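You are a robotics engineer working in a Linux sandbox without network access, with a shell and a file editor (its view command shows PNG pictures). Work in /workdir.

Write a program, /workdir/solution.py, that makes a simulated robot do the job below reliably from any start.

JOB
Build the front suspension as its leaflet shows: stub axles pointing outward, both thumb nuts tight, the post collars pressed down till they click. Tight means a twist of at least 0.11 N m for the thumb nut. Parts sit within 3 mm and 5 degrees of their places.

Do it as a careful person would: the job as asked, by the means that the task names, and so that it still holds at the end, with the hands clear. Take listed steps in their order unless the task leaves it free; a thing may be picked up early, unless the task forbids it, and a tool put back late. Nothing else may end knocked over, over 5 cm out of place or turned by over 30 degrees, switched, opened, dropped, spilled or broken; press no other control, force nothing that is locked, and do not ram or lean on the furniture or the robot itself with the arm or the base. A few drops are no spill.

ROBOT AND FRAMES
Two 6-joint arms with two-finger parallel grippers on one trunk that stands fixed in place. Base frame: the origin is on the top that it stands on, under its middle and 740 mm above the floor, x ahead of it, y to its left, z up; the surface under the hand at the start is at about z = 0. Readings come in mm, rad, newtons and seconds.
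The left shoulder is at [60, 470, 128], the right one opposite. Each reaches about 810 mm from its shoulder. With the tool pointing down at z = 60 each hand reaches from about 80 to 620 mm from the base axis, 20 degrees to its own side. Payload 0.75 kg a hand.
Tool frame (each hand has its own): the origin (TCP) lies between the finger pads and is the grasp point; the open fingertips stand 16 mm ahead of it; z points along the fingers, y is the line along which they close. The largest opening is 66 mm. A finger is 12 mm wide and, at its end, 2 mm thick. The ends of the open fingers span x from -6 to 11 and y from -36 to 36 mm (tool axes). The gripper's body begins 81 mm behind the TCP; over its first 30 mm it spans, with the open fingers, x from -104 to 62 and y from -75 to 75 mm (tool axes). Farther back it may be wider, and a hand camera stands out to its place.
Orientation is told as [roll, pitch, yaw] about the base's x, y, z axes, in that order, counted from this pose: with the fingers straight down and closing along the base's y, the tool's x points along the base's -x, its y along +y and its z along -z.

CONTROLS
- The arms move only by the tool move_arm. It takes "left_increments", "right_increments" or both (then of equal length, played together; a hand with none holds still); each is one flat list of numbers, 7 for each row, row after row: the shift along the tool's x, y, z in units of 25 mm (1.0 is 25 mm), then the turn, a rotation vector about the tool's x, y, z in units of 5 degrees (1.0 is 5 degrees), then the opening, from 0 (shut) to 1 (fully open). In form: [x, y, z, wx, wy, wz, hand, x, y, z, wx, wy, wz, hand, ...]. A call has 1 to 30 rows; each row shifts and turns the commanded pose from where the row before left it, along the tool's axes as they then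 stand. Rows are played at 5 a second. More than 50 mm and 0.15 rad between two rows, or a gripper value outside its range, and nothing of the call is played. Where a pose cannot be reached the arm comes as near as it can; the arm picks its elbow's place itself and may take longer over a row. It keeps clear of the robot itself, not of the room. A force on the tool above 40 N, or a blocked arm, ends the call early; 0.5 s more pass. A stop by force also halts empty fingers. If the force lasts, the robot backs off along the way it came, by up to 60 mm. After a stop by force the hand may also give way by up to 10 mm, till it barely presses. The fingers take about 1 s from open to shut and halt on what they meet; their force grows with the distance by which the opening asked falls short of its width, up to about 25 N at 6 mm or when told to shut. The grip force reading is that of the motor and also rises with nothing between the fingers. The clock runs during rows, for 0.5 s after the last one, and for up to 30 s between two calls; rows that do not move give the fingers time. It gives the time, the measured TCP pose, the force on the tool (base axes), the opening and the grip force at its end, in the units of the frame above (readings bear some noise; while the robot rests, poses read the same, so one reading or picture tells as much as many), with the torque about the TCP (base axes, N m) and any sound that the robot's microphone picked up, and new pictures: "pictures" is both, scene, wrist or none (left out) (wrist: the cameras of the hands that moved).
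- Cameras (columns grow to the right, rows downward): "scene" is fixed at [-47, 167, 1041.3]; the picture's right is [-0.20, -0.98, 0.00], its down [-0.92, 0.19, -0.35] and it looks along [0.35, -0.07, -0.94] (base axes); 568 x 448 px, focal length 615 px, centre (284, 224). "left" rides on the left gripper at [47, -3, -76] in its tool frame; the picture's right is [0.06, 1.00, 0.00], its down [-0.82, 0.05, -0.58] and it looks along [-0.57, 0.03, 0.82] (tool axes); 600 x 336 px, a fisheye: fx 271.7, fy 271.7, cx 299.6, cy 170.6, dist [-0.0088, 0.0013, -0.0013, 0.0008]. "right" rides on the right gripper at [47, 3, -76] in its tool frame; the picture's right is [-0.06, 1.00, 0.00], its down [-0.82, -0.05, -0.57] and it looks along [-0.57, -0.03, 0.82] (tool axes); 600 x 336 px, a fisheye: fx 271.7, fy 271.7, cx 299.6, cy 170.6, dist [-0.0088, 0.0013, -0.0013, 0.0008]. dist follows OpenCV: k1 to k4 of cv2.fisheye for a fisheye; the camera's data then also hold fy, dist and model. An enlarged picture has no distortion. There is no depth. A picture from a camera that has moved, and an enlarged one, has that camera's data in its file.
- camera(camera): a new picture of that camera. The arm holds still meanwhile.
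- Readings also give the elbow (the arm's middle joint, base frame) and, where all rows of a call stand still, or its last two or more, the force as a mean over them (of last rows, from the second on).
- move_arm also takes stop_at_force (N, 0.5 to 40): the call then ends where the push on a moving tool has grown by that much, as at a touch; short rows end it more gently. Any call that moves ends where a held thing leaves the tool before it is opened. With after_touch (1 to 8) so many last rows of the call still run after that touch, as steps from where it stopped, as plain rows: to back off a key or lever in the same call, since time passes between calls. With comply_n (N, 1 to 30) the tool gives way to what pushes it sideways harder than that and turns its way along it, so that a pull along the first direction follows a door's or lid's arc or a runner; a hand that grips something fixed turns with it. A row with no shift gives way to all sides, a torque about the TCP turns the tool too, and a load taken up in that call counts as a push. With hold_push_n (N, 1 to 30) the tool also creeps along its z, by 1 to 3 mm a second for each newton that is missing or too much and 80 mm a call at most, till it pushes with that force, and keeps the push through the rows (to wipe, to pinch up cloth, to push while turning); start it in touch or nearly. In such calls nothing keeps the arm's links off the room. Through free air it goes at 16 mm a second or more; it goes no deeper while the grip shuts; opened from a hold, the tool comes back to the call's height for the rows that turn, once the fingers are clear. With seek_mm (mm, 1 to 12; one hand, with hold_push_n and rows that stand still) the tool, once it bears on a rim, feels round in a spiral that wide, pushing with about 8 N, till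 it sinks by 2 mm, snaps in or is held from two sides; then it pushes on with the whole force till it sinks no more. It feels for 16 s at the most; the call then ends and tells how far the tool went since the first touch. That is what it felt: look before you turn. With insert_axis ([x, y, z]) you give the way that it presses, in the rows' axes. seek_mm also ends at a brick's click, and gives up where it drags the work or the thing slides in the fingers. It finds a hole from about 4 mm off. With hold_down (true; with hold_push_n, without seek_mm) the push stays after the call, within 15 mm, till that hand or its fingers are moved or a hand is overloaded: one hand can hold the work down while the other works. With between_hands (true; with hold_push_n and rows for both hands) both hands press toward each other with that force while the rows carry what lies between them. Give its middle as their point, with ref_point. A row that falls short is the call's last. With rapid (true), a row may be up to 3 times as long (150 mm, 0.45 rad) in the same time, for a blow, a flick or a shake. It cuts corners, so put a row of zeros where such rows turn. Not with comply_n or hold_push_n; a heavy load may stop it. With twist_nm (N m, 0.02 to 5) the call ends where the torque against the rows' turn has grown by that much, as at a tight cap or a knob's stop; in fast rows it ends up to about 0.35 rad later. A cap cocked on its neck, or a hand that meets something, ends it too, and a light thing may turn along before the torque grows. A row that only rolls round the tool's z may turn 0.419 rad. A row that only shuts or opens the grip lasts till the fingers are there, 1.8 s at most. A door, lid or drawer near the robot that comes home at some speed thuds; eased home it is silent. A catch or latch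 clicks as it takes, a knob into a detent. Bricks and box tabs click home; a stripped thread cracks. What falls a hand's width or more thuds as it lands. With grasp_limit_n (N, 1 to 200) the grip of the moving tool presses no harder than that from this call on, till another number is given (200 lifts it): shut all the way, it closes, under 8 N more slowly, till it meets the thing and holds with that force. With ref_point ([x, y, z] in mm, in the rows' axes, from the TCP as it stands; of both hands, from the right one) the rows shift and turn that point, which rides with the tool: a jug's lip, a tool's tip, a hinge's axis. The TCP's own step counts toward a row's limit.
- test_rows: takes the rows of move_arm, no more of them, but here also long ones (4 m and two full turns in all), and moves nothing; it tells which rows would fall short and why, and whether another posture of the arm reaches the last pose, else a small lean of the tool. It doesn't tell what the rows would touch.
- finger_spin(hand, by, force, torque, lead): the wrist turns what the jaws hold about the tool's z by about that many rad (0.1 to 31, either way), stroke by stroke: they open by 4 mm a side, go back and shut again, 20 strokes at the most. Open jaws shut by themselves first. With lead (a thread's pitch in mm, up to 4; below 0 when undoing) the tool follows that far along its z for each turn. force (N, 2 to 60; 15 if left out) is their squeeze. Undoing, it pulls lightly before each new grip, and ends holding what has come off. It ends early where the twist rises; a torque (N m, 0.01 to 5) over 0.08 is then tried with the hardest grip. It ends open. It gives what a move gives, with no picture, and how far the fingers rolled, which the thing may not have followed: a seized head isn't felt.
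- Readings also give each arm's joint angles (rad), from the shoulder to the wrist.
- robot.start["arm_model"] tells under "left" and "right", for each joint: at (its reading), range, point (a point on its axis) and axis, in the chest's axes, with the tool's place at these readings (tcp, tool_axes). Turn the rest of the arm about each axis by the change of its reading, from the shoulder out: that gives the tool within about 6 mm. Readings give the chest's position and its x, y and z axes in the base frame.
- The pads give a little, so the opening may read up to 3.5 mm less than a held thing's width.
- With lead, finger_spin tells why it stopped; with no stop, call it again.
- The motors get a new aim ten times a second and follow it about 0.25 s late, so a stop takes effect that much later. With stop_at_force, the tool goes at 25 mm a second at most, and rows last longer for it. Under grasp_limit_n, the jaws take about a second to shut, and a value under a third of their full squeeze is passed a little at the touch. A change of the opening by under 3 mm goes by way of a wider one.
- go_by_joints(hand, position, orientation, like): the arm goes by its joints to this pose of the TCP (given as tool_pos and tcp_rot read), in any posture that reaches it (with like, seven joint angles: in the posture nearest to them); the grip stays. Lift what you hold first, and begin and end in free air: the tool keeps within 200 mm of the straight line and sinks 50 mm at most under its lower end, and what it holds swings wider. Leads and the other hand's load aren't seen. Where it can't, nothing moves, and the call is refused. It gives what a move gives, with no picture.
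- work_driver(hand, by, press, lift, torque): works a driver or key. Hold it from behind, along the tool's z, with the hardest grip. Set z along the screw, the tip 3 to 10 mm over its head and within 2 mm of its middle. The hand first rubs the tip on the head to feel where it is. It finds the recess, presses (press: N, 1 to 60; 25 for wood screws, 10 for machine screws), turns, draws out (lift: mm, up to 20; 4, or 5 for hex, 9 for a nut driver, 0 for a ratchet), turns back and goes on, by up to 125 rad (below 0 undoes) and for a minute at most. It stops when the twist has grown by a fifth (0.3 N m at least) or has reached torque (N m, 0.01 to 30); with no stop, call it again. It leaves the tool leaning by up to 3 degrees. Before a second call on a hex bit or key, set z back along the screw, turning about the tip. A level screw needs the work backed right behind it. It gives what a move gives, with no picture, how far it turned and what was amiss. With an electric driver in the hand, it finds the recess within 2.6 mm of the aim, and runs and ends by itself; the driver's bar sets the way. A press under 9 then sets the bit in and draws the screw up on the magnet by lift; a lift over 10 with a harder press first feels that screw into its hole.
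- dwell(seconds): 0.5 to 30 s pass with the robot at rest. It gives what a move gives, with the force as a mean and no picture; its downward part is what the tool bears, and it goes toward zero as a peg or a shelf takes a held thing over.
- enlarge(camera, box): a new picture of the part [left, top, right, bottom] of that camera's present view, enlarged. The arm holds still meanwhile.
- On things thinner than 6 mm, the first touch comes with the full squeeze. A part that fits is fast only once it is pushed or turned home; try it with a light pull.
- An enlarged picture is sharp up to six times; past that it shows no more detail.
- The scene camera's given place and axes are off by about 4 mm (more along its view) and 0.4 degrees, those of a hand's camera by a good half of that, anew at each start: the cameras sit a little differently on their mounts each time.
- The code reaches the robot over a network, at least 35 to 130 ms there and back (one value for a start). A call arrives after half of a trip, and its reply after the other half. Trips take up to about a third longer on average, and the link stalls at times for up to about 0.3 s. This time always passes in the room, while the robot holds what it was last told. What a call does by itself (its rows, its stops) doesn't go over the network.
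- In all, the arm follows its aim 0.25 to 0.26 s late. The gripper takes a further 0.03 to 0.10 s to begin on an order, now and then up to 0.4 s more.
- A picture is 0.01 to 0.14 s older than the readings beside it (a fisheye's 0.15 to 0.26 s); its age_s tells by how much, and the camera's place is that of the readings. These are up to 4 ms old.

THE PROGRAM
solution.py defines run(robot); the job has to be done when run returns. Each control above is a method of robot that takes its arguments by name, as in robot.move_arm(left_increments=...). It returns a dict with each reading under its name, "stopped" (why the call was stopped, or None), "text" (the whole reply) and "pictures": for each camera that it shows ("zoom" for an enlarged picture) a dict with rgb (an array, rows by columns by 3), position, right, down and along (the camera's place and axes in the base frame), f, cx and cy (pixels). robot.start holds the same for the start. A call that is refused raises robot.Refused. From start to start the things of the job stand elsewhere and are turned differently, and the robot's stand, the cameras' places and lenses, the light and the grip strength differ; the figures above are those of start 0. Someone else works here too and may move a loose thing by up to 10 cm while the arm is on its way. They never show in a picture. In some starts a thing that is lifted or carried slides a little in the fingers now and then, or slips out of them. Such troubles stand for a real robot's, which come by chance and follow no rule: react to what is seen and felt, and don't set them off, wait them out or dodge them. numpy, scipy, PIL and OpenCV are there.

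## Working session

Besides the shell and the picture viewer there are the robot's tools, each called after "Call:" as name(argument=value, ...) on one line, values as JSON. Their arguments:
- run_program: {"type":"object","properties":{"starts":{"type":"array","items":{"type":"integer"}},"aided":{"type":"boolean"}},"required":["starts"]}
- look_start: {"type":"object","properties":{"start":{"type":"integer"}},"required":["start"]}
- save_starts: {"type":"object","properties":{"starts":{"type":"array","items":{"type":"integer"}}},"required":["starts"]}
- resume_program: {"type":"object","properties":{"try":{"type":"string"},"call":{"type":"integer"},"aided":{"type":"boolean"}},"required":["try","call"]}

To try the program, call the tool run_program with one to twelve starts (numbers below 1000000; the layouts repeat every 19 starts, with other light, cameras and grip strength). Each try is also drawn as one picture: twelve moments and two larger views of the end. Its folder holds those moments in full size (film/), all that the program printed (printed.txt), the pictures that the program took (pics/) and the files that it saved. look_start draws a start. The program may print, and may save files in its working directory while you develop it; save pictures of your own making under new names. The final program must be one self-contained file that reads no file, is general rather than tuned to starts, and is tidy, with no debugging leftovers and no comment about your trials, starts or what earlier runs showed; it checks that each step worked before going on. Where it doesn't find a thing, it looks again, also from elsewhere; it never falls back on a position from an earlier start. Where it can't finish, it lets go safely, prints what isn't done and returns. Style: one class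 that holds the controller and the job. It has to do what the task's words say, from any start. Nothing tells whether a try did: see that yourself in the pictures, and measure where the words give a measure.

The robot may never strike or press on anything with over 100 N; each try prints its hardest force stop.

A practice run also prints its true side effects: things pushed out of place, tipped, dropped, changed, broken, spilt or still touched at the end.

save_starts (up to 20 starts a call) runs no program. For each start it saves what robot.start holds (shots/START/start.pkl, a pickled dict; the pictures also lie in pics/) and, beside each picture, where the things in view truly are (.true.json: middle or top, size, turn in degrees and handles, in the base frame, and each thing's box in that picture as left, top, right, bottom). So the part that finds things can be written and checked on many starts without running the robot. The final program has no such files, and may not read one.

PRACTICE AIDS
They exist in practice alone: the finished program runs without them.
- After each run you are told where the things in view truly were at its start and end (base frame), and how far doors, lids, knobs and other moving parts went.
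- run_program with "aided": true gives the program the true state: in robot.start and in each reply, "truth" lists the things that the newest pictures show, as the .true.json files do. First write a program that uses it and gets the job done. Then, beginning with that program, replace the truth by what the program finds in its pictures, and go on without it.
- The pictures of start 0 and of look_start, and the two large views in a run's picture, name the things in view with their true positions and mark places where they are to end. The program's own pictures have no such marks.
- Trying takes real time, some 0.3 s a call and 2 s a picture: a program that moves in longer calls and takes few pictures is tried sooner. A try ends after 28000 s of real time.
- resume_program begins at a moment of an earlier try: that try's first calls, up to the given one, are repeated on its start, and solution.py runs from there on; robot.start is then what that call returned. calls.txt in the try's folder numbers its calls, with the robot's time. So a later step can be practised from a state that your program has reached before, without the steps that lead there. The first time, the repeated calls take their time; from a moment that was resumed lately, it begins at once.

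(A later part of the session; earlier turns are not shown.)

```bash
cd /workdir; cat src/f_find.py src/g_hold.py
```

```text
    # ------------------------------------------------------------ finding the parts

    def fixtures(self, camera):
        """The chassis with its parts and the furniture, in a camera's frame."""
        built = [(part.kind.shape, part.place) for part in self.parts if part.fitted]
        return [(shape, inv(camera) @ place) for shape, place in [(CHASSIS, self.chassis), *built, *self.furniture()]]

    def outlooks(self, arm, span, yaw, cells):
        """Joint angles from which to look over the arm's side of the table, and the cells that each shows."""
        focal, centre, _ = arm.lens
        view = Record(f=focal * 0.93, centre=centre - SURVEY_FRAME[:2], size=np.array([240, 240]))
        fingers = fingers_at(inv(true_mount(arm)), OPEN)
        for x, y in product(range(30, 690, 85), range(10, 450, 85)):
            q = self.overlook(arm, np.array([x, y * np.sign(arm.points[1, 1]), 0.0]), span, yaw)
            if q is not None:
                back = inv(true_tool(arm, q) @ true_mount(arm))
                shown = [visible(view, apply(back, cells + [*corner, 0]), fingers) for corner in circle(40, count=5)]
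                yield arm, q, np.all(shown, 0) & (norm(apply(back, cells), axis=1) < 1.3 * span)

    def survey(self, kinds, around=None):
        """Looks over the table till no part is missing, and from other sides while one of these kinds is."""
        cells = np.array([(x, y, 0.0) for x, y in product(range(-50, 620, 25), range(-400, 500, 25))])
        cells = cells[np.all([distance(shape, place, cells + Z * 3) > 10 for shape, place in self.fixtures(np.eye(4))], 0)]
        for span, yaw in ((370, 0.0), (300, 0.8), (300, -0.8)):
            worth = np.exp(-norm(cells - (self.chassis[:3, 3] if around is None else around), axis=1)
                           / (300 if around is None else 60))
            choices = [choice for arm in self.arms for choice in self.outlooks(arm, span, yaw, cells)]
            while any(part.place is None for part in self.parts):
                arm, q, shown = max(choices, key=lambda c: worth @ c[2] / (3 + np.abs(c[1] - c[0].q).max()
                                                                           + (c[0] is not self.active)))
                if np.count_nonzero(worth * shown) < 4:
                    break
                worth[shown] = 0
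                self.activate(arm)
                self.travel(arm, q, rest=3, width=OPEN)
                self.take_stock(self.look(arm, frame=SURVEY_FRAME))
            if not any(part.place is None and part.kind is kind for part in self.parts for kind in kinds):
                return

    def take_stock(self, view):
        """Strikes out the parts that are gone from their places in this picture and enters those that are new."""
        camera = self.camera_of(view)
        others = view.fingers + self.fixtures(camera)
        groups = patches(view, camera, others)

        def in_view(kind, place):
            return visible(view, apply(inv(camera) @ place, kind.shape.cloud), others).mean() > 0.9

        def strip_off(part):
            own = [hidden_by(part.kind.shape, inv(camera) @ part.place, points, 4) for points in groups]
            groups[:] = [points[~mine] for points, mine in zip(groups, own)]
            return sum(map(np.sum, own))

        for part in self.loose():
            if strip_off(part) < 4 and in_view(part.kind, part.place):
                part.place = None
        while groups := sorted((points for points in groups if len(points) > 10), key=len):
            points = apply(camera, groups.pop())
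            middle, radius = cv2.minEnclosingCircle(points[:, :2].astype(np.float32))
            found = [(*self.recognise(view, kind, middle, radius), kind) for kind in KINDS
                     if 0.6 * kind.radius < radius < kind.radius + 0.6 * kind.height + 8]
            quality, place, kind = max(found, key=lambda item: item[0], default=(0, None, None))
            if quality and in_view(kind, place):
                rivals = [part for part in self.loose() if overlap(kind, place, part)]
                if any(part.quality > quality for part in rivals):
                    continue
                for part in rivals:
                    part.place = None
                for part in [part for part in self.parts if part.kind is kind and part.place is None][:1]:
                    part.place, part.quality, part.clear = place, quality, False
                    strip_off(part)
            elif radius > 25 and not quality:
                self.strays = np.unique(np.r_[self.strays, np.round(points / 10) * 10], axis=0)

    def recognise(self, view, kind, middle, radius):
        """How well a part of this kind, at any turn, explains the edges in this circle on the table, and its place."""
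        camera = self.camera_of(view)
        guesses = [pose((*middle, 0), yaw=yaw) @ pose(-kind.middle) for yaw in rad(np.arange(0, kind.likeness or 1, 7.5))]
        fit = hunt(view, camera, kind.shape, guesses, STANDING, 6 + kind.height / 2 + max(0, radius - kind.radius))
        good = fit.quality > kind.clarity and looks_like(kind, tint_of(view, kind.shape, fit.place))
        return fit.quality * good, upright(camera @ fit.place)

    def loose(self):
        """The parts that are known to lie on the table."""
        return [part for part in self.parts if part.place is not None and not part.fitted
                and all(part is not arm.held for arm in self.arms)]

    # ------------------------------------------------------------ choosing how to hold a part

    def strain(self, arm, hold, tool, rise, clutter):
        """How awkward it is to come down by the rise to this pose, and to shut and open the fingers there."""
        low = reach(arm, tool)
        high = None if low is None else reach(arm, shifted(tool, Z * rise), low)
        room = -9 if high is None else self.room(tool, hold.width + hold.slack, clutter, fingers_at(tool, hold.width))
        if room < 0.8:
            return np.inf
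        lean, margin = tilt_of(tool @ pose(rotation=DOWN)), 2.5 if tool[2, 3] > 38 else 6
        return max(0, margin - room) / 2 + max(0, 0.8 - high[2]) * 4 + max(0, abs(low[5]) - 1.6) + 6 * lean

    def easiest(self, arm, hold, place, rise, clutter, failures=()):
        """The least strain, and the tool's pose, for holding a part so at any of its like turns at this place."""
        def cost(tool):
            tried = sum(norm(turn_of(inv(failed) @ tool)) < 0.3 for failed in failures)
            return self.strain(arm, hold, tool, rise, clutter) + hold.cost + 3 * tried
        tools = [place @ spin @ hold.tool for spin in turns_of(hold.kind, 20)]
        return min(((cost(tool), tool) for tool in tools), key=lambda item: item[0])

    def picks_of(self, part, grasps, leans, clutter):
        """The ways to take a part where it is, each with its arm, hold, tool pose and cost."""
        for lean, arm in product(leans, self.arms):
            for hold in holds_of(part.kind, grasps, lean):
                cost, tool = self.easiest(arm, hold, part.place, hold.clear, clutter, part.failures)
                yield Record(arm=arm, hold=hold, tool=tool, cost=cost, stop=None)

    def plan(self, part, step):
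        """The first move of a part toward its seat: a pick, with a stop on the table if it needs another hold."""
        clutter = with_columns(self.clutter(skip=part))
        picks, fits = [], []
        for lean in LEANS:
            for pick in self.picks_of(part, part.kind.grasps, [lean], clutter):
                fit = Record(arm=pick.arm, hold=pick.hold, cost=np.inf)
                if pick.hold.cost == 0 and lean <= 16:
                    fit.cost = self.easiest(fit.arm, fit.hold, self.seat_of(step), step.entry + 6, clutter)[0]
                picks.append(pick)
                fits.append(fit)
            pick, fit = min(zip(picks, fits), key=lambda pair: pair[0].cost + 2 * pair[1].cost)
            best = min(fit.cost for fit in fits)
            if pick.cost + 2 * fit.cost < 2.5 + lean / 2:
                break
        if pick.cost + 2 * fit.cost < min(pick.cost for pick in picks) + 2 * best + 6:
            return pick
        picks.sort(key=lambda pick: pick.cost)
        return self.plan_stop(part, clutter, product(picks[:4], [fit for fit in fits if fit.cost < best + 0.5][:3]))

    def plan_stop(self, part, clutter, pairs):
        """Finds a free place on the table where the first hold of one of the pairs can leave a part for the second."""
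        kind, best = part.kind, None
        spots = [np.array([x, y, 0.0]) for x, y in product(range(130, 420, 20), range(-300, 301, 20))]
        taken = np.r_[clutter[clutter[:, 2] < 8], self.strays]
        spots = [spot for spot in spots if norm((taken - spot)[:, :2], axis=1).min() > kind.radius + 16
                 and all(distance(shape, place, spot[None]) > kind.radius + 16 for shape, place in self.furniture())]
        for first, second in pairs:
            def stretch(spot):
                return 20 * norm(spot - part.place[:3, 3]) + \
                    sum(max(abs(norm((spot - arm.points[1])[:2]) - 400), 60) ** 2 for arm in (first.arm, second.arm))
            for spot in sorted(spots, key=stretch)[:60:4] if first.cost < np.inf else []:
                for yaw in rad(np.arange(0, kind.likeness or 1, 30)):
                    place = pose(spot, yaw=yaw) @ pose(-kind.middle)
                    cost, tool = self.easiest(first.arm, first.hold, place, first.hold.clear, clutter)
                    if cost < np.inf:
                        cost += first.cost + self.easiest(second.arm, second.hold, place, second.hold.clear, clutter)[0]
                    if cost < (best.total if best else np.inf):
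                        best = Record(**{**vars(first), "stop": tool, "total": cost})
                if best and best.total < 2 * first.cost + second.cost + 1.5:
                    return best
        return best

    def plan_clearing(self, part):
        """A move to a freer place for a part that the assembly would hem in before its turn comes; else None."""
        last = max(k for k, step in enumerate(self.steps) if step.kind is part.kind)
        coming = [apply(self.seat_of(step), step.kind.shape.cloud) for step in self.steps[:last] if step.part is None]
        if not any(norm((points - part.place[:3, 3])[:, :2], axis=1).min() < 130 for points in coming):
            return None
        now = self.clutter(skip=part)
        now, later = with_columns(now), with_columns(np.concatenate([now, *coming]))
        cost = min(pick.cost for pick in self.picks_of(part, part.kind.grasps, LEANS[:2], later))
        if cost < 2:
            return None
        picks = sorted(self.picks_of(part, part.kind.grasps, LEANS, now), key=lambda pick: pick.cost)
        return self.plan_stop(part, later, zip(picks[:3], picks)) if picks[0].cost + 1.5 < cost else None

    def seat_of(self, step):
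        if step.base is None:
            return self.chassis @ step.seat
        return (step.base.part.place if step.base.part else self.seat_of(step.base)) @ step.seat
```

```bash
cd /workdir; cat src/h_job.py
```

```text
    # ------------------------------------------------------------ picking up and putting down

    def inspect(self, arm, part):
        """Measures a loose part's place in a close picture."""
        kind = part.kind
        view = self.look(arm, surround(kind, part.place, 8))
        camera = self.camera_of(view)
        guesses = [turned(part.place, Z * rad(yaw), apply(part.place, kind.middle))
                   for yaw in ((0, -7, 7) if kind.likeness else (0,))]
        fit = hunt(view, camera, kind.shape, guesses, STANDING, 9)
        self.note('inspect', kind.name, fit.quality, tint_of(view, kind.shape, fit.place), twist_of(inv(part.place) @ camera @ fit.place) * [1, 1, 1, 57, 57, 57])
        if fit.quality < 0.7 * kind.clarity or not looks_like(kind, tint_of(view, kind.shape, fit.place)):
            raise LookupError(f"the {kind.name} is not where it was")
        part.place = upright(camera @ grounded(camera, fit.place))

    def seize(self, arm, part, hold):
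        """Comes straight down on a part and takes it with this hold."""
        tool = part.place @ hold.tool
        arm.opening = (hold.width + hold.slack) / OPEN
        there = not self.guide(arm, shifted(tool, Z * hold.clear), speed=15, rest=2)
        if there:
            self.steer(arm, shifted(tool, Z * hold.clear), TIPS[None], 0.8, 1.5, tries=3)
            there = not self.guide(arm, tool, speed=6, rest=2, free=False) and \
                (self.steer(arm, tool, TIPS[None], 0.8, 0.7, tries=2, free=False)
                 or self.steer(arm, tool, TIPS[None], 2.0, 1.5, tries=2, free=False))
        if there:
            self.set_opening(arm, 0)
        self.note('grasp', arm.width, twist_of(inv(tool) @ true_tool(arm, arm.q)) * [1, 1, 1, 57, 57, 57], self.reply[arm.side + '_gripper_force'])
        if not there or not -3.5 < arm.width - hold.width < 1.5:
            part.failures.append(tool)
            raise LookupError(f"the fingers have not closed on the {part.kind.name}")
        arm.grip = shifted(inv(hold.tool), (apply(inv(true_tool(arm, arm.q)) @ tool, TIPS) - TIPS) * [1, 0, 1])
        arm.held = part

    def pick(self, part, move):
        """Takes a part from the table as planned; tells whether it is held well."""
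        arm, hold = move.arm, move.hold
        part.place = move.tool @ inv(hold.tool)
        self.travel(arm, self.raised(arm, reach(arm, move.tool), part.kind.height + 35)[-1], rest=3,
                    width=min(OPEN, hold.width + 30))
        self.inspect(arm, part)
        before, move.tool = move.tool, part.place @ hold.tool
        if norm((move.tool - before)[:3, 3]) > 4:
            return False
        self.seize(arm, part, hold)
        self.glide(arm, self.raised(arm, arm.q, 25), speed=12, rest=3)
        self.sight_grip(arm)
        if apply(arm.grip @ hold.tool, TIPS)[2] > TIPS[2] + 2.8:
            self.put_down(arm, move.tool)
        return arm.held is part

    def sight_grip(self, arm):
        """Measures how the part sits in the fingers, where it may have slid."""
        kind, back = arm.held.kind, inv(true_mount(arm))
        view = self.look(arm, surround(kind, true_tool(arm, arm.q) @ arm.grip, 8))
        to_tool = adjoint(pose(-TIPS) @ arm.grip)
        prior = to_tool.T @ spread(1.5, 0.4, 0.8, 1.0, 2.5, 1.0) @ to_tool
        fits = [refine(view, kind.shape, back @ shifted(arm.grip, (x, 0, z)), prior, view.fingers, (20, 12, 7, 5, 4))
                for x, z in product((0, -4, 4), (0, 3, 6))]
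        fit = max(fits, key=lambda fit: fit.quality * (1.25 if fit is fits[0] else 1))
        self.note('grip', kind.name, fit.quality, fit.count, to_tool @ twist_of(inv(back @ arm.grip) @ fit.place) * [1, 1, 1, 57, 57, 57], arm.width, fits[0].quality, max(f.quality for f in fits[1:]))
        arm.grip = inv(back) @ fit.place

    def let_go(self, arm, height, slack=SLACK):
        """Takes the push off the part, opens the fingers a little and lifts them straight off it to this height."""
        arm.held = None
        self.ease(arm)
        self.set_opening(arm, arm.width + slack)
        self.glide(arm, self.raised(arm, arm.q, height), speed=12, rest=3)

    def put_down(self, arm, tool):
        """Lays the held part flat on the table, with the tool near this pose."""
        part, place = arm.held, upright(tool @ arm.grip)
        self.travel(arm, self.raised(arm, reach(arm, place @ inv(arm.grip), strict=False), 15)[-1], rest=2)
        self.sight_grip(arm)
        self.guide(arm, shifted(place, -Z) @ inv(arm.grip), speed=5, rest=2, free=False)
        if (true_tool(arm, arm.q) @ arm.grip)[2, 3] > 1.5:
            self.guide(arm, shifted(place, -Z * 3) @ inv(arm.grip), speed=5, rest=2, free=False)
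        part.place = upright(true_tool(arm, arm.q) @ arm.grip)
        self.note('put', (true_tool(arm, arm.q) @ arm.grip)[:3, 3])
        self.let_go(arm, part.kind.height + 15)

    # ------------------------------------------------------------ fitting

    def in_the_way(self, view, drift, skip=None):
        """The fingers, what they hold and the fitted parts, in the camera's frame."""
        arm, back = view.arm, inv(self.camera_of(view)) @ drift
        return view.fingers + self.load_of(arm, inv(true_mount(arm))) + \
            [(part.kind.shape, back @ part.place) for part in self.parts if part.fitted and part is not skip]

    def sight_drift(self, arm, step):
        """The shift of the work against this arm's readings, as a picture from here shows it."""
        seat = self.seat_of(step)
        view = self.look(arm, np.r_[apply(self.chassis, CHASSIS.corners), apply(seat, step.kind.shape.corners)])
        camera = self.camera_of(view)
        fit = refine(view, CHASSIS, inv(camera) @ self.chassis, spread(.6, .6, .5, .2, .2, .25),
                     self.in_the_way(view, np.eye(4)), (10, 6, 4, 4))
        drift = camera @ fit.place @ inv(self.chassis)
        self.note('chassis', fit.quality, fit.count, twist_of(inv(self.chassis) @ camera @ fit.place) * [1, 1, 1, 57, 57, 57])
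        if step.base:
            base = step.base.part
            fit = refine(view, base.kind.shape, inv(camera) @ drift @ base.place, spread(.3, .3, .3, .4, .4, 1),
                         self.in_the_way(view, drift, base), (10, 6, 4, 4))
            self.note('base', fit.quality, fit.count, twist_of(inv(drift @ base.place) @ camera @ fit.place) * [1, 1, 1, 57, 57, 57])
            base.place = inv(drift) @ camera @ fit.place
        return drift

    def sink(self, arm, place, push):
        """Leads the held part to so far under this place; gives how high its holes then stand over theirs."""
        self.guide(arm, shifted(place, -Z * push) @ inv(arm.grip), speed=3, rest=2, free=False)
        holes = arm.held.kind.shape.holes
        self.note('sink', push, (apply(true_tool(arm, arm.q) @ arm.grip, holes) - apply(place, holes)).ravel(), self.reply.get(arm.side + '_mean force'))
        return (apply(true_tool(arm, arm.q) @ arm.grip, holes) - apply(place, holes))[:, 2].mean()

    def engage(self, arm, place):
        """Brings the holes over the pins' tips, where the part has this place; tells whether they went on."""
        kind = arm.held.kind
        for offset in [(0, 0), (0, 0), *circle(1.1, count=6), *circle(2.2, count=8)]:
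            goal = shifted(place, [*offset, 0])
            self.guide(arm, shifted(goal, Z * 8) @ inv(arm.grip), speed=8, rest=2)
            self.sight_grip(arm)
            self.guide(arm, shifted(goal, Z * 3) @ inv(arm.grip), speed=8, rest=2)
            self.steer(arm, shifted(goal, Z * 2.5) @ inv(arm.grip), apply(arm.grip, kind.shape.holes), 0.4, 1.2, tries=4)
            self.note('engage', offset[0], offset[1], (apply(true_tool(arm, arm.q) @ arm.grip, kind.shape.holes) - apply(goal, kind.shape.holes)).ravel())
            height = self.sink(arm, goal, 5)
            if -3.5 < height < -1.6:
                height = self.sink(arm, goal, 8)
            if height < -3.5:
                return True
        return False

    def lower(self, arm, place):
        """Lowers the held part along its pins, pushing harder till it is down; a collar has to click."""
        kind = arm.held.kind
        for push in (0 if kind is SPRING else 2, 5, 9, 14):
            height = self.sink(arm, place, push)
            if self.latched if kind is COLLAR else height < 1.5:
                return

    def sight_fitted(self, arm, part, place, drift, heights, yaws=(0,)):
        """Where a part stands on its pins, near this place raised and turned by so much; None if it is not there."""
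        kind = part.kind
        view = self.look(arm, np.r_[surround(kind, place, 10), shifted(place, Z * max(heights) / 2)[None, :3, 3]])
        camera, others = self.camera_of(view), self.in_the_way(view, drift, part)
        reach_px = int(2 * view.f / norm(camera[:3, 3] - place[:3, 3]))
        fits = []
        for height, yaw in product(heights, yaws):
            guess = inv(camera) @ place @ pose(Z * height, yaw=rad(yaw))
            fits += [refine(view, kind.shape, start, spread(.5, .5, 2, 1, 1, 3), others, (10, 6, 4, 4), anchor=guess)
                     for start in (guess, slide(view, kind.shape, guess, others, reach_px)[1])]
        fit = max(fits, key=lambda fit: fit.quality * (1 + 0.2 * (norm((camera @ fit.place - place)[:3, 3]) < 2.5)))
        self.note('check', kind.name, fit.quality, fit.count, twist_of(inv(place) @ camera @ fit.place) * [1, 1, 1, 57, 57, 57], np.array([f.quality for f in fits[:2]]), max(f.quality for f in fits[4:] or fits))
        return camera @ fit.place if fit.quality > 0.55 * kind.clarity else None

    def mount(self, arm, step, hold):
        """Threads the part in the hand on to its pins, lowers it and sees that it has stayed in its seat."""
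        part, clutter = arm.held, with_columns(self.clutter())
        kind, seat = part.kind, self.seat_of(step)
        spin = min(turns_of(kind, 10), key=lambda spin: self.strain(arm, hold, seat @ spin @ hold.tool, step.entry + 6, clutter))
        tool = seat @ spin @ inv(arm.grip)
        hover = reach(arm, shifted(tool, Z * (step.entry + 12) - 10 * unit(tool[:3, 0] * [1, 1, 0])))
        if hover is None:
            hover = reach(arm, shifted(tool, Z * (step.entry + 9)), strict=False)
        self.travel(arm, hover, rest=3)
        drift = self.sight_drift(arm, step)
        seat = drift @ self.seat_of(step) @ spin
        rest = shifted(seat, Z * THREAD * (kind is NUT))
        self.latched = False
        with suppress(LookupError):  # a part that slips out here may have fallen on to its pins
            if not self.engage(arm, shifted(seat, Z * step.entry)):
                return
            self.lower(arm, rest)
        for _ in range(4):
            self.let_go(arm, seat[2, 3] + step.entry + 8, hold.slack + 1)
            part.place = self.sight_fitted(arm, part, rest, drift, np.arange(0, step.entry, 4))
            if part.place is None:
                raise LookupError(f"the {kind.name} is not on its pins")
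            miss = twist_of(inv(rest) @ part.place)
            if (self.latched or kind is not COLLAR) and miss[2] < 3:
                part.place, part.fitted, step.part = self.seat_of(step) @ spin, True, part
                return
            self.seize(arm, part, hold)
            self.lower(arm, rest)
        self.let_go(arm, seat[2, 3] + step.entry + 8, hold.slack + 1)
        raise RuntimeError(f"the {kind.name} does not go down to its seat")

    def square_up(self, step):
        """Sees that a steering block points its stub axle outward; else turns it there by its arm."""
        part = step.part
        for _ in range(4):
            clutter = with_columns(self.clutter(skip=part))
            move = min(self.picks_of(part, [part.kind.lever], LEANS[:4], clutter),
                       key=lambda move: move.cost + (move.arm is not self.active))
            if move.cost == np.inf:
                break
            arm = move.arm
            self.activate(arm)
            self.travel(arm, self.raised(arm, reach(arm, move.tool), 85)[-1], rest=3, width=40)
            drift = self.sight_drift(arm, step)
            seat = drift @ self.seat_of(step)
            place = self.sight_fitted(arm, part, seat, drift, [0], range(-30, 31, 6))
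            if place is None:
                part.failures.append(move.tool)
                continue
            yaw = yaw_of(inv(seat) @ place)
            if abs(yaw) < rad(2.5):
                return
            part.place = seat @ pose(yaw=yaw)
            with suppress(LookupError):
                self.seize(arm, part, move.hold)
                self.steer(arm, seat @ inv(arm.grip), TIPS[None], 0.5, 1.0, tries=3, free=False)
            self.let_go(arm, 85)
            part.place = self.seat_of(step)
        self.left_undone.append(f"the {part.kind.name} may not point outward")

    # ------------------------------------------------------------ tightening a nut

    def nut_hold(self, arm, seat):
        """The least lean, and the joint angles, with which a hand can begin a stroke on a nut."""
        for lean in np.arange(0, 9, 1.5):
            tool = hand_pose((0, 0, 0), self.heading(arm, seat[:3, 3]), -rad(lean))
            q = reach(arm, shifted(tool, apply(seat, Z * 8) - apply(tool, PINCH)))
            if q is not None:
                return lean + max(0, 0.8 - q[2]), np.r_[q[:5], -arm.sense * STROKE]
        return np.inf, None

    def stroke(self, arm):
        """Pinches a nut, turns it once while pressing it on to its thread and lets go; tells whether it is tight."""
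        self.set_opening(arm, 0)
        if arm.width < 10:
            raise LookupError("the thumb nut is not on its screw")
        tool, axes, points = chain(arm, arm.q)
        easy = np.r_[(arm.q - arm.band.mean(0))[:2], arm.command[2:5]]
        self.note('pinch', apply(inv(self.dbg) @ true_tool(arm, arm.q), PINCH), arm.width, (arm.band * 1000).round()[:, 1:3].ravel(), self.reply[arm.side + '_gripper_force'])
        self.play(arm, [np.r_[easy - PRESS * rates(axes, points, tool[:3, 3])[2, :5], arm.command[5]]] * 2)
        self.note('press', apply(inv(self.dbg) @ true_tool(arm, arm.q), PINCH))
        tight = self.roll(arm, STROKE, 0.14, twist_nm=0.08)
        self.note('rolled', apply(inv(self.dbg) @ true_tool(arm, arm.q), PINCH), arm.q[5], arm.width)
        self.play(arm, [np.r_[easy, arm.command[5]]] * 2)
        if tight:
            tight = self.roll(arm, arm.sense * arm.q[5] + 0.7, 0.05, twist_nm=TIGHT)
            self.play(arm, [np.r_[easy, arm.command[5]]] * 2)
        if tight:
            self.roll(arm, arm.sense * arm.q[5] + 0.4, 0.04, twist_nm=1.25 * TIGHT)
            self.play(arm, [np.r_[easy, arm.q[5]]] * 2)
        self.note('stroke', apply(inv(self.dbg) @ true_tool(arm, arm.q), PINCH), arm.q[5], arm.width, tight)
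        self.set_opening(arm, 28)
        return tight

    def screw_down(self, arm, seat):
        """Turns a nut stroke by stroke; tells whether two strokes running found it tight."""
        tool = true_tool(arm, self.nut_hold(arm, seat)[1])
        self.dbg = seat
        self.guide(arm, shifted(tool, Z * 14), speed=8, rest=2)
        self.guide(arm, tool, speed=5, rest=2, free=False)
        tight = 0
        for _ in range(14):
            if self.steer(arm, tool, PINCH[None], 1.0, 1.5, tries=2, free=False) or \
                    self.steer(arm, tool, PINCH[None], 2.0, 2.0, tries=5, free=False):
                tight = (tight + 1) * self.stroke(arm)
                if tight == 2:
                    return True
                self.roll(arm, -STROKE, 0.4)
            else: self.note('off', apply(inv(seat) @ true_tool(arm, arm.q), PINCH))
        return False

    def tighten(self, step):
        """Screws a nut down till it is tight and a picture shows it in its seat."""
        arm = min(self.arms, key=lambda arm: self.nut_hold(arm, self.seat_of(step))[0] + 0.2 * (arm is not self.active))
        q = self.nut_hold(arm, self.seat_of(step))[1]
        self.activate(arm)
        for _ in range(3 * (q is not None)):
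            self.travel(arm, (self.raised(arm, q, step.seat[2, 3] + 24) or [q])[-1], rest=3, width=28)
            drift = self.sight_drift(arm, step)
            seat = drift @ self.seat_of(step)
            self.note('tighten', arm.side, self.nut_hold(arm, seat)[0])
            tight = self.screw_down(arm, seat)
            self.glide(arm, self.raised(arm, arm.q, seat[2, 3] + step.entry + 8), speed=12, rest=3)
            place = self.sight_fitted(arm, step.part, seat, drift, (0, 2, 4, 6))
            if tight and place is not None and place[2, 3] < seat[2, 3] + 2.2:
                return
        self.left_undone.append("a thumb nut may not be tight")

    # ------------------------------------------------------------ the job

    def bring(self, part, move, step):
        """Takes a part to its stop or to its seat; looks for it again if it gets lost on the way."""
        self.note('plan', part.kind.name, part.place[:3, 3], move.arm.side, move.cost, np.degrees(tilt_of(move.tool @ pose(rotation=DOWN))), None if move.stop is None else move.stop[:2, 3])
        self.activate(move.arm)
        try:
            if self.pick(part, move) and move.stop is None:
                self.mount(move.arm, step, move.hold)
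            if move.arm.held:
                self.put_down(move.arm, move.tool if move.stop is None else move.stop)
            if part.fitted and part.kind is NUT:
                self.tighten(step)
        except LookupError as trouble:
            spot = true_tool(self.active, self.active.q)[:3, 3]
            self.note('LOST', repr(trouble), spot)
            part.place, part.fitted, step.part = None, False, None
            self.let_go(self.active, 110)
            self.survey([part.kind], spot)

    def next_move(self, step):
        """The loose part for this step that is easiest to bring, and its first move."""
        seat = self.seat_of(step)[:3, 3]
        for part in sorted((part for part in self.loose() if part.kind is step.kind),
                           key=lambda part: norm(part.place[:3, 3] - seat)):
            if move := self.plan(part, step):
                return part, move
        return None, None

    def do(self, step):
        for part in self.parts:
            if part.place is not None and not part.fitted and not part.clear:
                move = self.plan_clearing(part)
                part.clear = move is None
                if move:
                    self.note('clearing')
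                    self.bring(part, move, step)
        for _ in range(12):
            part, move = self.next_move(step)
            if move is None:
                for part in self.loose():
                    part.place = None
                self.survey([step.kind])
                part, move = self.next_move(step)
            if move is None:
                raise RuntimeError(f"no {step.kind.name} was found within reach")
            self.bring(part, move, step)
            if step.part:
                return
        raise RuntimeError(f"the {step.kind.name} could not be brought to its seat")

    def prepare(self):
        for arm in self.arms:
            self.anchor(arm)
        self.find_chassis()
        for index, arm in enumerate(self.arms):
            self.calibrate(arm)
            self.sight_leaflet(arm, index)
        self.survey(KINDS)

    def assemble(self):
        for step in self.steps:
            if step.part is None:
                self.note('step')
                self.do(step)
                if step.kind is SPRING:
                    self.square_up(next(other for other in self.steps if other.kind.lever and other.base is step.base))

    def withdraw(self):
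        """Lays down what a hand still holds and takes both arms out of the way."""
        for arm in self.arms:
            self.anchor(arm)
            with suppress(LookupError, self.robot.Refused):
                if arm.held:
                    self.put_down(arm, upright(arm.held.place) @ inv(arm.grip))
            arm.held = None
            with suppress(self.robot.Refused):
                self.park(arm)

    def build(self):
        try:
            if self.chassis is None: self.prepare(); self.note('prepared')
            self.assemble()
        except (RuntimeError, self.robot.Refused) as trouble:
            self.left_undone.append(str(trouble))
        finally:
            self.withdraw()
        self.left_undone += [f"a {step.kind.name} is not fitted" for step in self.steps if step.part is None]
        print("Not done: " + "; ".join(self.left_undone) if self.left_undone else "The front suspension is built.")
```

```bash
cd /workdir; grep -H "LOST" runs/*/log.txt | cut -c1-220; ls runs | awk -F_ '{print $1}' | uniq -c | tail -20; cat sm.py; cat gr.py
```

```text
runs/022_start42/log.txt: 224  54 c99 v34 LOST LookupError('the lower wishbone is not where it was') [276.39 -54.46  90.46]
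runs/022_start42/log.txt: 361  93 c156 v54 LOST LookupError('the lower wishbone is not where it was') [ 21.14 271.2   97.57]
runs/022_start45/log.txt: 319  64 c154 v45 LOST LookupError('the lower wishbone is not where it was') [ 197.22 -176.59   97.51]
runs/022_start45/log.txt: 564 154 c253 v81 LOST LookupError('the fingers have not closed on the left steering block') [361.67 -79.46  47.93]
runs/022_start45/log.txt: 686 206 c296 v96 LOST LookupError('the fingers have not closed on the left steering block') [368.48 -69.63  56.32]
runs/022_start45/log.txt: 802 254 c339 v111 LOST LookupError('the fingers have not closed on the left steering block') [363.35 -74.59  50.89]
runs/022_start45/log.txt:1450 539 c561 v204 LOST LookupError('the fingers have not closed on the left steering block') [362.79 -79.42  48.7 ]
runs/022_start45/log.txt:1584 601 c606 v220 LOST LookupError('the fingers have not closed on the left steering block') [363.31 -75.6   50.33]
runs/022_start45/log.txt:2121 832 c795 v298 LOST LookupError('the fingers have not closed on the left steering block') [363.74 -77.39  50.38]
runs/022_start45/log.txt:2613 1024 c982 v375 LOST LookupError('the fingers have not closed on the left steering block') [363.54 -77.28  50.28]
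runs/022_start45/log.txt:2715 1061 c1025 v390 LOST LookupError('the fingers have not closed on the left steering block') [367.46 -70.97  56.24]
runs/022_start46/log.txt: 312  52 c142 v41 LOST LookupError('the lower wishbone is not where it was') [ 163.24 -263.34   99.38]
runs/022_start46/log.txt: 787 102 c400 v97 LOST LookupError('the fingers have not closed on the cross brace') [245.75 -87.09  26.44]
runs/022_start46/log.txt: 825 112 c415 v100 LOST LookupError('the fingers have not closed on the cross brace') [244.39 -80.29  77.31]
runs/022_start49/log.txt: 708 103 c355 v92 LOST LookupError('the upper wishbone slipped out of the hand') [284.79  94.5  138.88]
runs/022_start52/log.txt: 298  60 c150 v44 LOST LookupError('the lower wishbone is not where it was') [264.16 324.23  97.63]
runs/022_start55/log.txt: 190  55 c72 v27 LOST LookupError('the riser block slipped out of the hand') [370.15  40.21 100.04]
runs/022_start56/log.txt: 287  57 c133 v39 LOST LookupError('the lower wishbone is not where it was') [ 113.31 -267.8   101.55]
runs/022_start56/log.txt: 491  99 c227 v64 LOST LookupError('the right steering block is not where it was') [223.72 141.67  68.22]
runs/022_start56/log.txt: 947 127 c479 v102 LOST LookupError('the thumb nut is not on its pins') [287.53  32.13 123.81]
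runs/022_start56/log.txt:1242 148 c614 v117 LOST LookupError('the thumb nut is not where it was') [311.78 348.2   62.61]
runs/022_start56/log.txt:1258 154 c620 v119 LOST LookupError('the thumb nut is not where it was') [312.65 349.47  59.86]
runs/022_start56/log.txt:1272 159 c626 v121 LOST LookupError('the thumb nut is not where it was') [312.9  347.18  60.66]
runs/022_start56/log.txt:1287 164 c632 v123 LOST LookupError('the thumb nut is not where it was') [315.11 350.47  60.48]
runs/022_start56/log.txt:1300 167 c638 v125 LOST LookupError('the thumb nut is not where it was') [315.2  347.48  58.57]
runs/022_start56/log.txt:1313 171 c644 v127 LOST LookupError('the thumb nut is not where it was') [313.44 347.34  59.88]
runs/022_start56/log.txt:1327 175 c650 v129 LOST LookupError('the thumb nut is not where it was') [314.01 348.3   57.48]
runs/022_start56/log.txt:1341 179 c656 v131 LOST LookupError('the thumb nut is not where it was') [313.01 347.02  59.66]
runs/022_start56/log.txt:1353 182 c662 v133 LOST LookupError('the thumb nut is not where it was') [313.03 347.34  59.17]
runs/022_start56/log.txt:1366 185 c668 v135 LOST LookupError('the thumb nut is not where it was') [313.56 347.16  60.11]
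runs/026_start58/log.txt:1298 114 c718 v109 LOST LookupError('the thumb nut is not on its screw') [385.85 -15.96 104.27]
runs/029_start59/log.txt: 262  38 c148 v32 LOST LookupError('the lower wishbone is not where it was') [383.24 208.29  95.55]
runs/029_start59/log.txt: 744  71 c453 v84 LOST LookupError('the upper wishbone is not where it was') [131.6   25.74  57.25]
runs/029_start59/log.txt: 762  75 c462 v86 LOST LookupError('the upper wishbone is not where it was') [132.9   27.25  57.95]
runs/029_start59/log.txt: 782  81 c471 v88 LOST LookupError('the upper wishbone is not where it was') [131.91  27.85  56.55]
runs/029_start59/log.txt: 801  85 c480 v90 LOST LookupError('the upper wishbone is not where it was') [133.    27.05  58.25]
runs/029_start59/log.txt: 819  89 c489 v92 LOST LookupError('the upper wishbone is not where it was') [133.51  26.94  59.17]
runs/029_start59/log.txt: 838  94 c498 v94 LOST LookupError('the upper wishbone is not where it was') [134.3   26.05  58.95]
runs/029_start59/log.txt: 857  99 c507 v96 LOST LookupError('the upper wishbone is not where it was') [132.29  25.75  58.84]
runs/029_start59/log.txt: 877 104 c516 v98 LOST LookupError('the upper wishbone is not where it was') [131.28  27.95  58.94]
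runs/029_start59/log.txt: 897 110 c525 v100 LOST LookupError('the upper wishbone is not where it was') [132.49  28.25  59.35]
runs/029_start59/log.txt: 916 114 c534 v102 LOST LookupError('the upper wishbone is not where it was') [131.7   26.45  57.74]
runs/029_start59/log.txt: 936 120 c543 v104 LOST LookupError('the upper wishbone is not where it was') [133.    28.45  58.06]
runs/029_start63/log.txt: 872 103 c523 v98 LOST LookupError('the fingers have not closed on the thumb nut') [155.27  59.08  20.28]
runs/029_start66/log.txt: 655  58 c397 v79 LOST LookupError('the thumb nut is not where it was') [102.8  -24.22  61.16]
runs/029_start70/log.txt: 286  42 c152 v32 LOST LookupError('the fingers have not closed on the riser block') [275.25 315.65  18.39]
runs/029_start70/log.txt: 732  74 c412 v73 LOST LookupError('the fingers have not closed on the kingpin spring') [133.99   0.38  22.14]
runs/029_start70/log.txt: 862  85 c494 v88 LOST LookupError('the upper wishbone slipped out of the hand') [370.69 -93.22 102.69]
runs/029_start73/log.txt:1661  91 c1000 v110 LOST LookupError('the foam bumper is not where it was') [254.29 191.95  76.7 ]
runs/029_start74/log.txt:1028  77 c588 v92 LOST LookupError('the fingers have not closed on the thumb nut') [146.08  36.82  21.46]
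      2 010
      3 011
      2 012
     12 013
      4 014
      1 015
      1 016
      1 017
      1 018
      1 019
      1 020
      1 021
     10 022
      3 023
      1 024
      1 025
      2 026
      1 027
      8 028
     12 029
import sys,re
for run in sys.argv[1:]:
    L=open(run+'/log.txt').read().split('\n'); print('==',run)
    out=[];t0=0
    for l in L:
        if not l.strip(): continue
        w=l.split()
        if not w[0].isdigit(): print(l[:200]); continue
        t=int(w[0]); k=w[4]
        if k=='SAVED': out.append('| %d'%t)
        elif k=='plan': out.append(w[5][:2]+w[6][:2]+('>' if not l.endswith('None') else ''))
        elif k=='engage': out.append('e')
        elif k=='stroke': out.append('s' if l.endswith('False') else 'T')
        elif k=='off': out.append('o')
        elif k=='tighten': out.append('t'+w[5][0])
        elif k=='clearing': out.append('CLR')
        elif k=='LOST': out.append('LOST(%s)'%l.split("'")[1][4:])
        elif k=='surveyed;': out.append('srv%d%s'%(t,l.split('missing')[1].strip(' []')))
        elif k=='STOP' and 'torque grew' not in l: out.append('STOP(%s)'%('force' if 'limit' in l else 'left' if 'left the' in l else 'reach'))
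        elif k=='SOUND': out.append('*'+l.split('heard: ')[1].split("'")[0])
        elif k=='grasp': out.append('g')
        elif k=='CRASH': out.append('CRASH')
    print(re.sub(r' (?=[eosTg]\b)','',' '.join(out)))
import sys,re,numpy as np,collections
np.set_printoptions(precision=2,suppress=True,linewidth=200)
Q=collections.defaultdict(list)
for f in sys.argv[1:]:
    last=None
    for l in open(f):
        m=re.search(r' grip ([a-z ]+) ([\d.]+) ([\d.]+) \[(.*)\] ([\d.]+)',l)
        if ' grasp ' in l: last=None
        if m:
            v=np.array(m[4].split(),float); q=float(m[2]); Q[m[1]].append(q)
            if abs(v[:3]).max()>1.4 or abs(v[3:]).max()>2.5 or (last and q<0.72*last): print(f.split('/')[1],l.strip()[:150],last)
            last=q
for k,v in Q.items(): print(k,len(v),np.percentile(v,[0,5,50,100]))
```

```bash
cd /workdir; ls runs/029_start70 runs/029_start70/film; grep -n "" runs/029_start70/log.txt | sed -n '/SAVED/,$p' | tail -40 | cut -c1-220; cat lib.py det.py | head -120
```

```text
runs/029_start70:
calls.txt
dump.pkl
film
film.png
log.txt
pics
printed.txt
solution.py
st

runs/029_start70/film:
00_0s.png
01_59s.png
02_116s.png
03_171s.png
04_274s.png
05_424s.png
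06_656s.png
07_852s.png
08_1058s.png
09_1238s.png
10_1530s.png
11_1826s.png
129: 713  73 c402 v72 plan kingpin spring [132.2    0.15   0.  ] right 0.00 0.00 None
130: 723  74 c406 v73 inspect kingpin spring 0.50 [-0.    0.04  0.31] [-0.74  0.11 -0.75 -0.01 -0.14  1.8 ]
131: 732  74 c412 v73 grasp 22.80 [-0.28  0.03 -2.14 -0.29  0.17 -0.33] 0.00
132: 732  74 c412 v73 LOST LookupError('the fingers have not closed on the kingpin spring') [133.99   0.38  22.14]
133: 743  77 c418 v74 surveyed; missing []
134: 743  78 c418 v74 plan kingpin spring [130.61  -1.04   0.  ] right 0.00 0.00 None
135: 751  78 c421 v75 inspect kingpin spring 0.48 [0.   0.02 0.27] [ 1.09  0.86 -0.67 -0.05 -0.15 -0.26]
136: 764  78 c429 v75 grasp 10.60 [-0.21  0.57 -1.25 -0.23  0.03 -0.02] 33.60
137: 767  78 c432 v76 grip kingpin spring 0.44 93.57 [-0.59  0.08  0.67 -0.71 -3.43  0.03] 10.60 0.44 0.51
138: 773  79 c435 v77 chassis 0.57 418.87 [ 0.08  0.3   0.23 -0.01  0.05 -0.07]
139: 773  79 c435 v77 base 0.44 163.29 [-0.05  0.3  -0.07 -0.32  0.2   0.25]
140: 776  79 c438 v78 grip kingpin spring 0.44 92.12 [-0.1   0.09  0.6   0.96 -0.13  0.05] 10.60 0.44 0.47
141: 782  79 c442 v78 engage 0 0 [-0.2  -0.21  1.87]
142: 784  79 c443 v78 sink 5 [ 0.07  0.27 -4.16] [0.61, 1.08, 4.01]
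143: 786  79 c444 v78 sink 0 [0.92 0.52 0.64] [1.37, 1.32, 3.75]
144: 792  80 c449 v79 check kingpin spring 0.49 115.18 [-0.1   0.02  1.31  0.77 -2.1  -0.58] [0.48 0.46] 0.33
145: 796  80 c452 v80 chassis 0.70 849.96 [-0.04  0.44  0.26  0.05  0.1   0.03]
146: 796  80 c452 v80 base 0.61 584.54 [-0.44 -0.22  0.15  0.04 -0.11 -0.44]
147: 798  81 c454 v81 check right steering block 0.66 331.05 [-0.02  0.07 -0.52  0.73  0.49 -0.19] [0.06 0.06] 0.66
148: 798  81 c454 v81 SAVED
149: 798  81 c454 v81 plan upper wishbone [382.46 175.5    0.  ] left 0.00 0.00 None
150: 806  82 c458 v82 inspect upper wishbone 0.54 [ 0.06 -0.05 -0.01] [-0.35  0.49  0.86 -0.11 -0.06 -0.07]
151: 813  82 c462 v82 grasp 13.30 [0.63 0.39 0.02 0.22 0.04 0.07] 32.90
152: 816  82 c465 v83 grip upper wishbone 0.59 307.10 [ 0.32  0.06 -0.51 -0.76  0.5  -0.31] 13.30 0.59 0.59
153: 821  83 c468 v84 chassis 0.83 306.42 [ 0.02  0.23  0.47 -0.   -0.08 -0.02]
154: 821  83 c468 v84 base 0.44 412.09 [ 0.06 -0.05  0.02 -0.13 -0.29  0.14]
155: 824  83 c471 v85 grip upper wishbone 0.56 317.46 [ 0.11 -0.08 -0.26 -0.22  0.3  -0.01] 13.30 0.56 0.56
156: 828  83 c473 v85 engage 0 0 [0.2  0.15 1.99 0.2  0.19 1.98 0.13 0.17 1.86]
157: 830  83 c474 v85 sink 5 [-0.41 -0.49 -4.88 -0.41 -0.41 -4.79 -0.56 -0.46 -5.02] [-0.53, 2.23, -2.45]
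158: 833  83 c475 v85 sink 2 [-0.33 -0.74  0.86 -0.33 -0.69  0.86 -0.42 -0.72  0.86] [0.62, -3.07, 8.35]
159: 838  84 c480 v86 check upper wishbone 0.49 668.34 [ 0.15 -0.63  0.58 -2.46  1.13  0.04] [0.46 0.46] 0.43
160: 838  84 c480 v86 SAVED
161: 838  84 c480 v86 plan upper wishbone [ 299.51 -233.66    0.  ] right 0.00 0.00 None
162: 847  85 c484 v87 inspect upper wishbone 0.58 [ 0.04 -0.03  0.07] [-0.48 -0.19  0.24 -0.24 -0.14  0.07]
163: 855  85 c489 v87 grasp 13.30 [ 0.64 -0.64 -0.88 -0.    0.23 -0.1 ] 33.00
164: 858  85 c492 v88 grip upper wishbone 0.59 292.59 [ 0.36  0.02 -0.67  0.8   0.68  0.15] 12.90 0.59 0.55
165: 861  85 c493 v88 STOP move_arm stopped in row 10 (right hand): the held thing left the tool; the commanded pose is now the measured one []
166: 862  85 c494 v88 LOST LookupError('the upper wishbone slipped out of the hand') [370.69 -93.22 102.69]
167:1350 221 c724 v156 surveyed; missing ['upper wishbone']
168:1817 351 c947 v225 surveyed; missing ['upper wishbone']
import os,glob,pickle,json
os.environ.setdefault('OMP_NUM_THREADS','1')
open('/workdir/tmp/all.py','w').write(_s:=''.join(open(f).read() for f in sorted(glob.glob('/workdir/src/*.py')))); exec(compile(_s,'/workdir/tmp/all.py','exec'))
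from PIL import Image
np.set_printoptions(precision=2,suppress=True,linewidth=220)
def loadpic(f):
    d=json.load(open(f.replace('.png','.json')));d['rgb']=np.array(Image.open(f).convert('RGB'));return d
def load(run):
    d=pickle.load(open(run+'/dump.pkl','rb')); R=Record(**d); R.arms={a['side']:Record(**{'held':None,'sense':np.sign(a['axes'][0,2]),**a}) for a in d['arms']}
    R.files=sorted(glob.glob(run+'/pics/*zoom.png'),key=lambda f:int(os.path.basename(f).split('_')[0])); return R
def getview(R,k):
    p=loadpic(R.files[k]); v=view_of(p); m=R.views[k]; v.rgb=p['rgb']; v.arm=R.arms[m['side']]; v.q=m['q']; v.meta=m
    v.fingers=fingers_at(inv(true_mount(v.arm)),m['width']); v.camera=true_tool(v.arm,v.q)@true_mount(v.arm); return v
def draw(v,items,scale=2):
    im=cv2.resize(v.rgb,None,fx=scale,fy=scale,interpolation=cv2.INTER_CUBIC)
    for k,it in enumerate(items):
        sh,pl=it[:2]; oth=it[2] if len(it)>2 else ()
        seen,px,n,w=trace(v,sh,pl,oth)
        for p,ww in zip((px+0.5)*scale-0.5,w):
            if ww>0.1: cv2.circle(im,(int(round(p[0])),int(round(p[1]))),0 if scale<2 else 1,[(0,255,0),(255,0,255),(0,255,255),(255,255,0)][k%4],-1)
    return im
from lib import *
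import sys,time
def truth(s):
    T={}
    for c in ('scene','left','right'):
        for t in json.load(open(f'shots/{s%19}/pics/000_{c}.true.json'))['things']: T[tuple(t['centre'])]=t
    return list(T.values())
def builder(R):
    b=SuspensionBuilder.__new__(SuspensionBuilder); b.arms=[R.arms['left'],R.arms['right']]; b.chassis=R.chassis; b.parts=[]; b.strays=np.zeros((0,3)); b.active=None; b.note=lambda *a:None; b.leaflets=[(LEAFLET if s else LEAFLET_ZONE,p) for s,p in R.leaf] if hasattr(R,'leaf') else [(LEAFLET_ZONE,pose(R.chassis[:3,3]+(130,y,0))) for y in LEAFLET_SIDES]; return b
if __name__=='__main__':
  out=[]
  for run in sys.argv[2:]:
    R=load(run); T=truth(int(run.split('start')[1])); b=builder(R); t0=time.time()
    for k,m in enumerate(R.views):
        if m['tag']!='survey': continue
        v=getview(R,k); cam=v.camera
        for pts in patches(v,cam,v.fingers+b.fixtures(cam)):
            c,r=cv2.minEnclosingCircle(pts[:,:2].astype(np.float32)); c=np.array(c)
            t=min(T,key=lambda t:norm(c-t['centre'][:2])); d=norm(c-t['centre'][:2]); name=t['name'] if d<22 else '?'
            res=[]
            for kd in KINDS:
                sh=kd.shape; size=cv2.minEnclosingCircle(sh.corners[:,:2].astype(np.float32))
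                if not (0.6*size[1]<r<size[1]+0.6*sh.middle[2]*2+8): continue
                G=[pose((*c,0),yaw=y)@pose((-size[0][0],-size[0][1],0)) for y in rad(np.arange(0,kd.likeness or 1,7.5))]
                f=hunt(v,cam,sh,G,spread(20,20,1,.3,.3,20),6+0.5*sh.middle[2]*2+max(0,r-size[1]))
                vis=visible(v,apply(f.place,sh.cloud),v.fingers+b.fixtures(cam)).mean()
                res.append((kd.name,f.quality,vis,tint_of(v,sh,f.place),cam@f.place))
            out.append((run,k,name,c,r,len(pts),res))
    print(run,time.time()-t0,flush=True)
  pickle.dump(out,open(sys.argv[1],'wb'))
```

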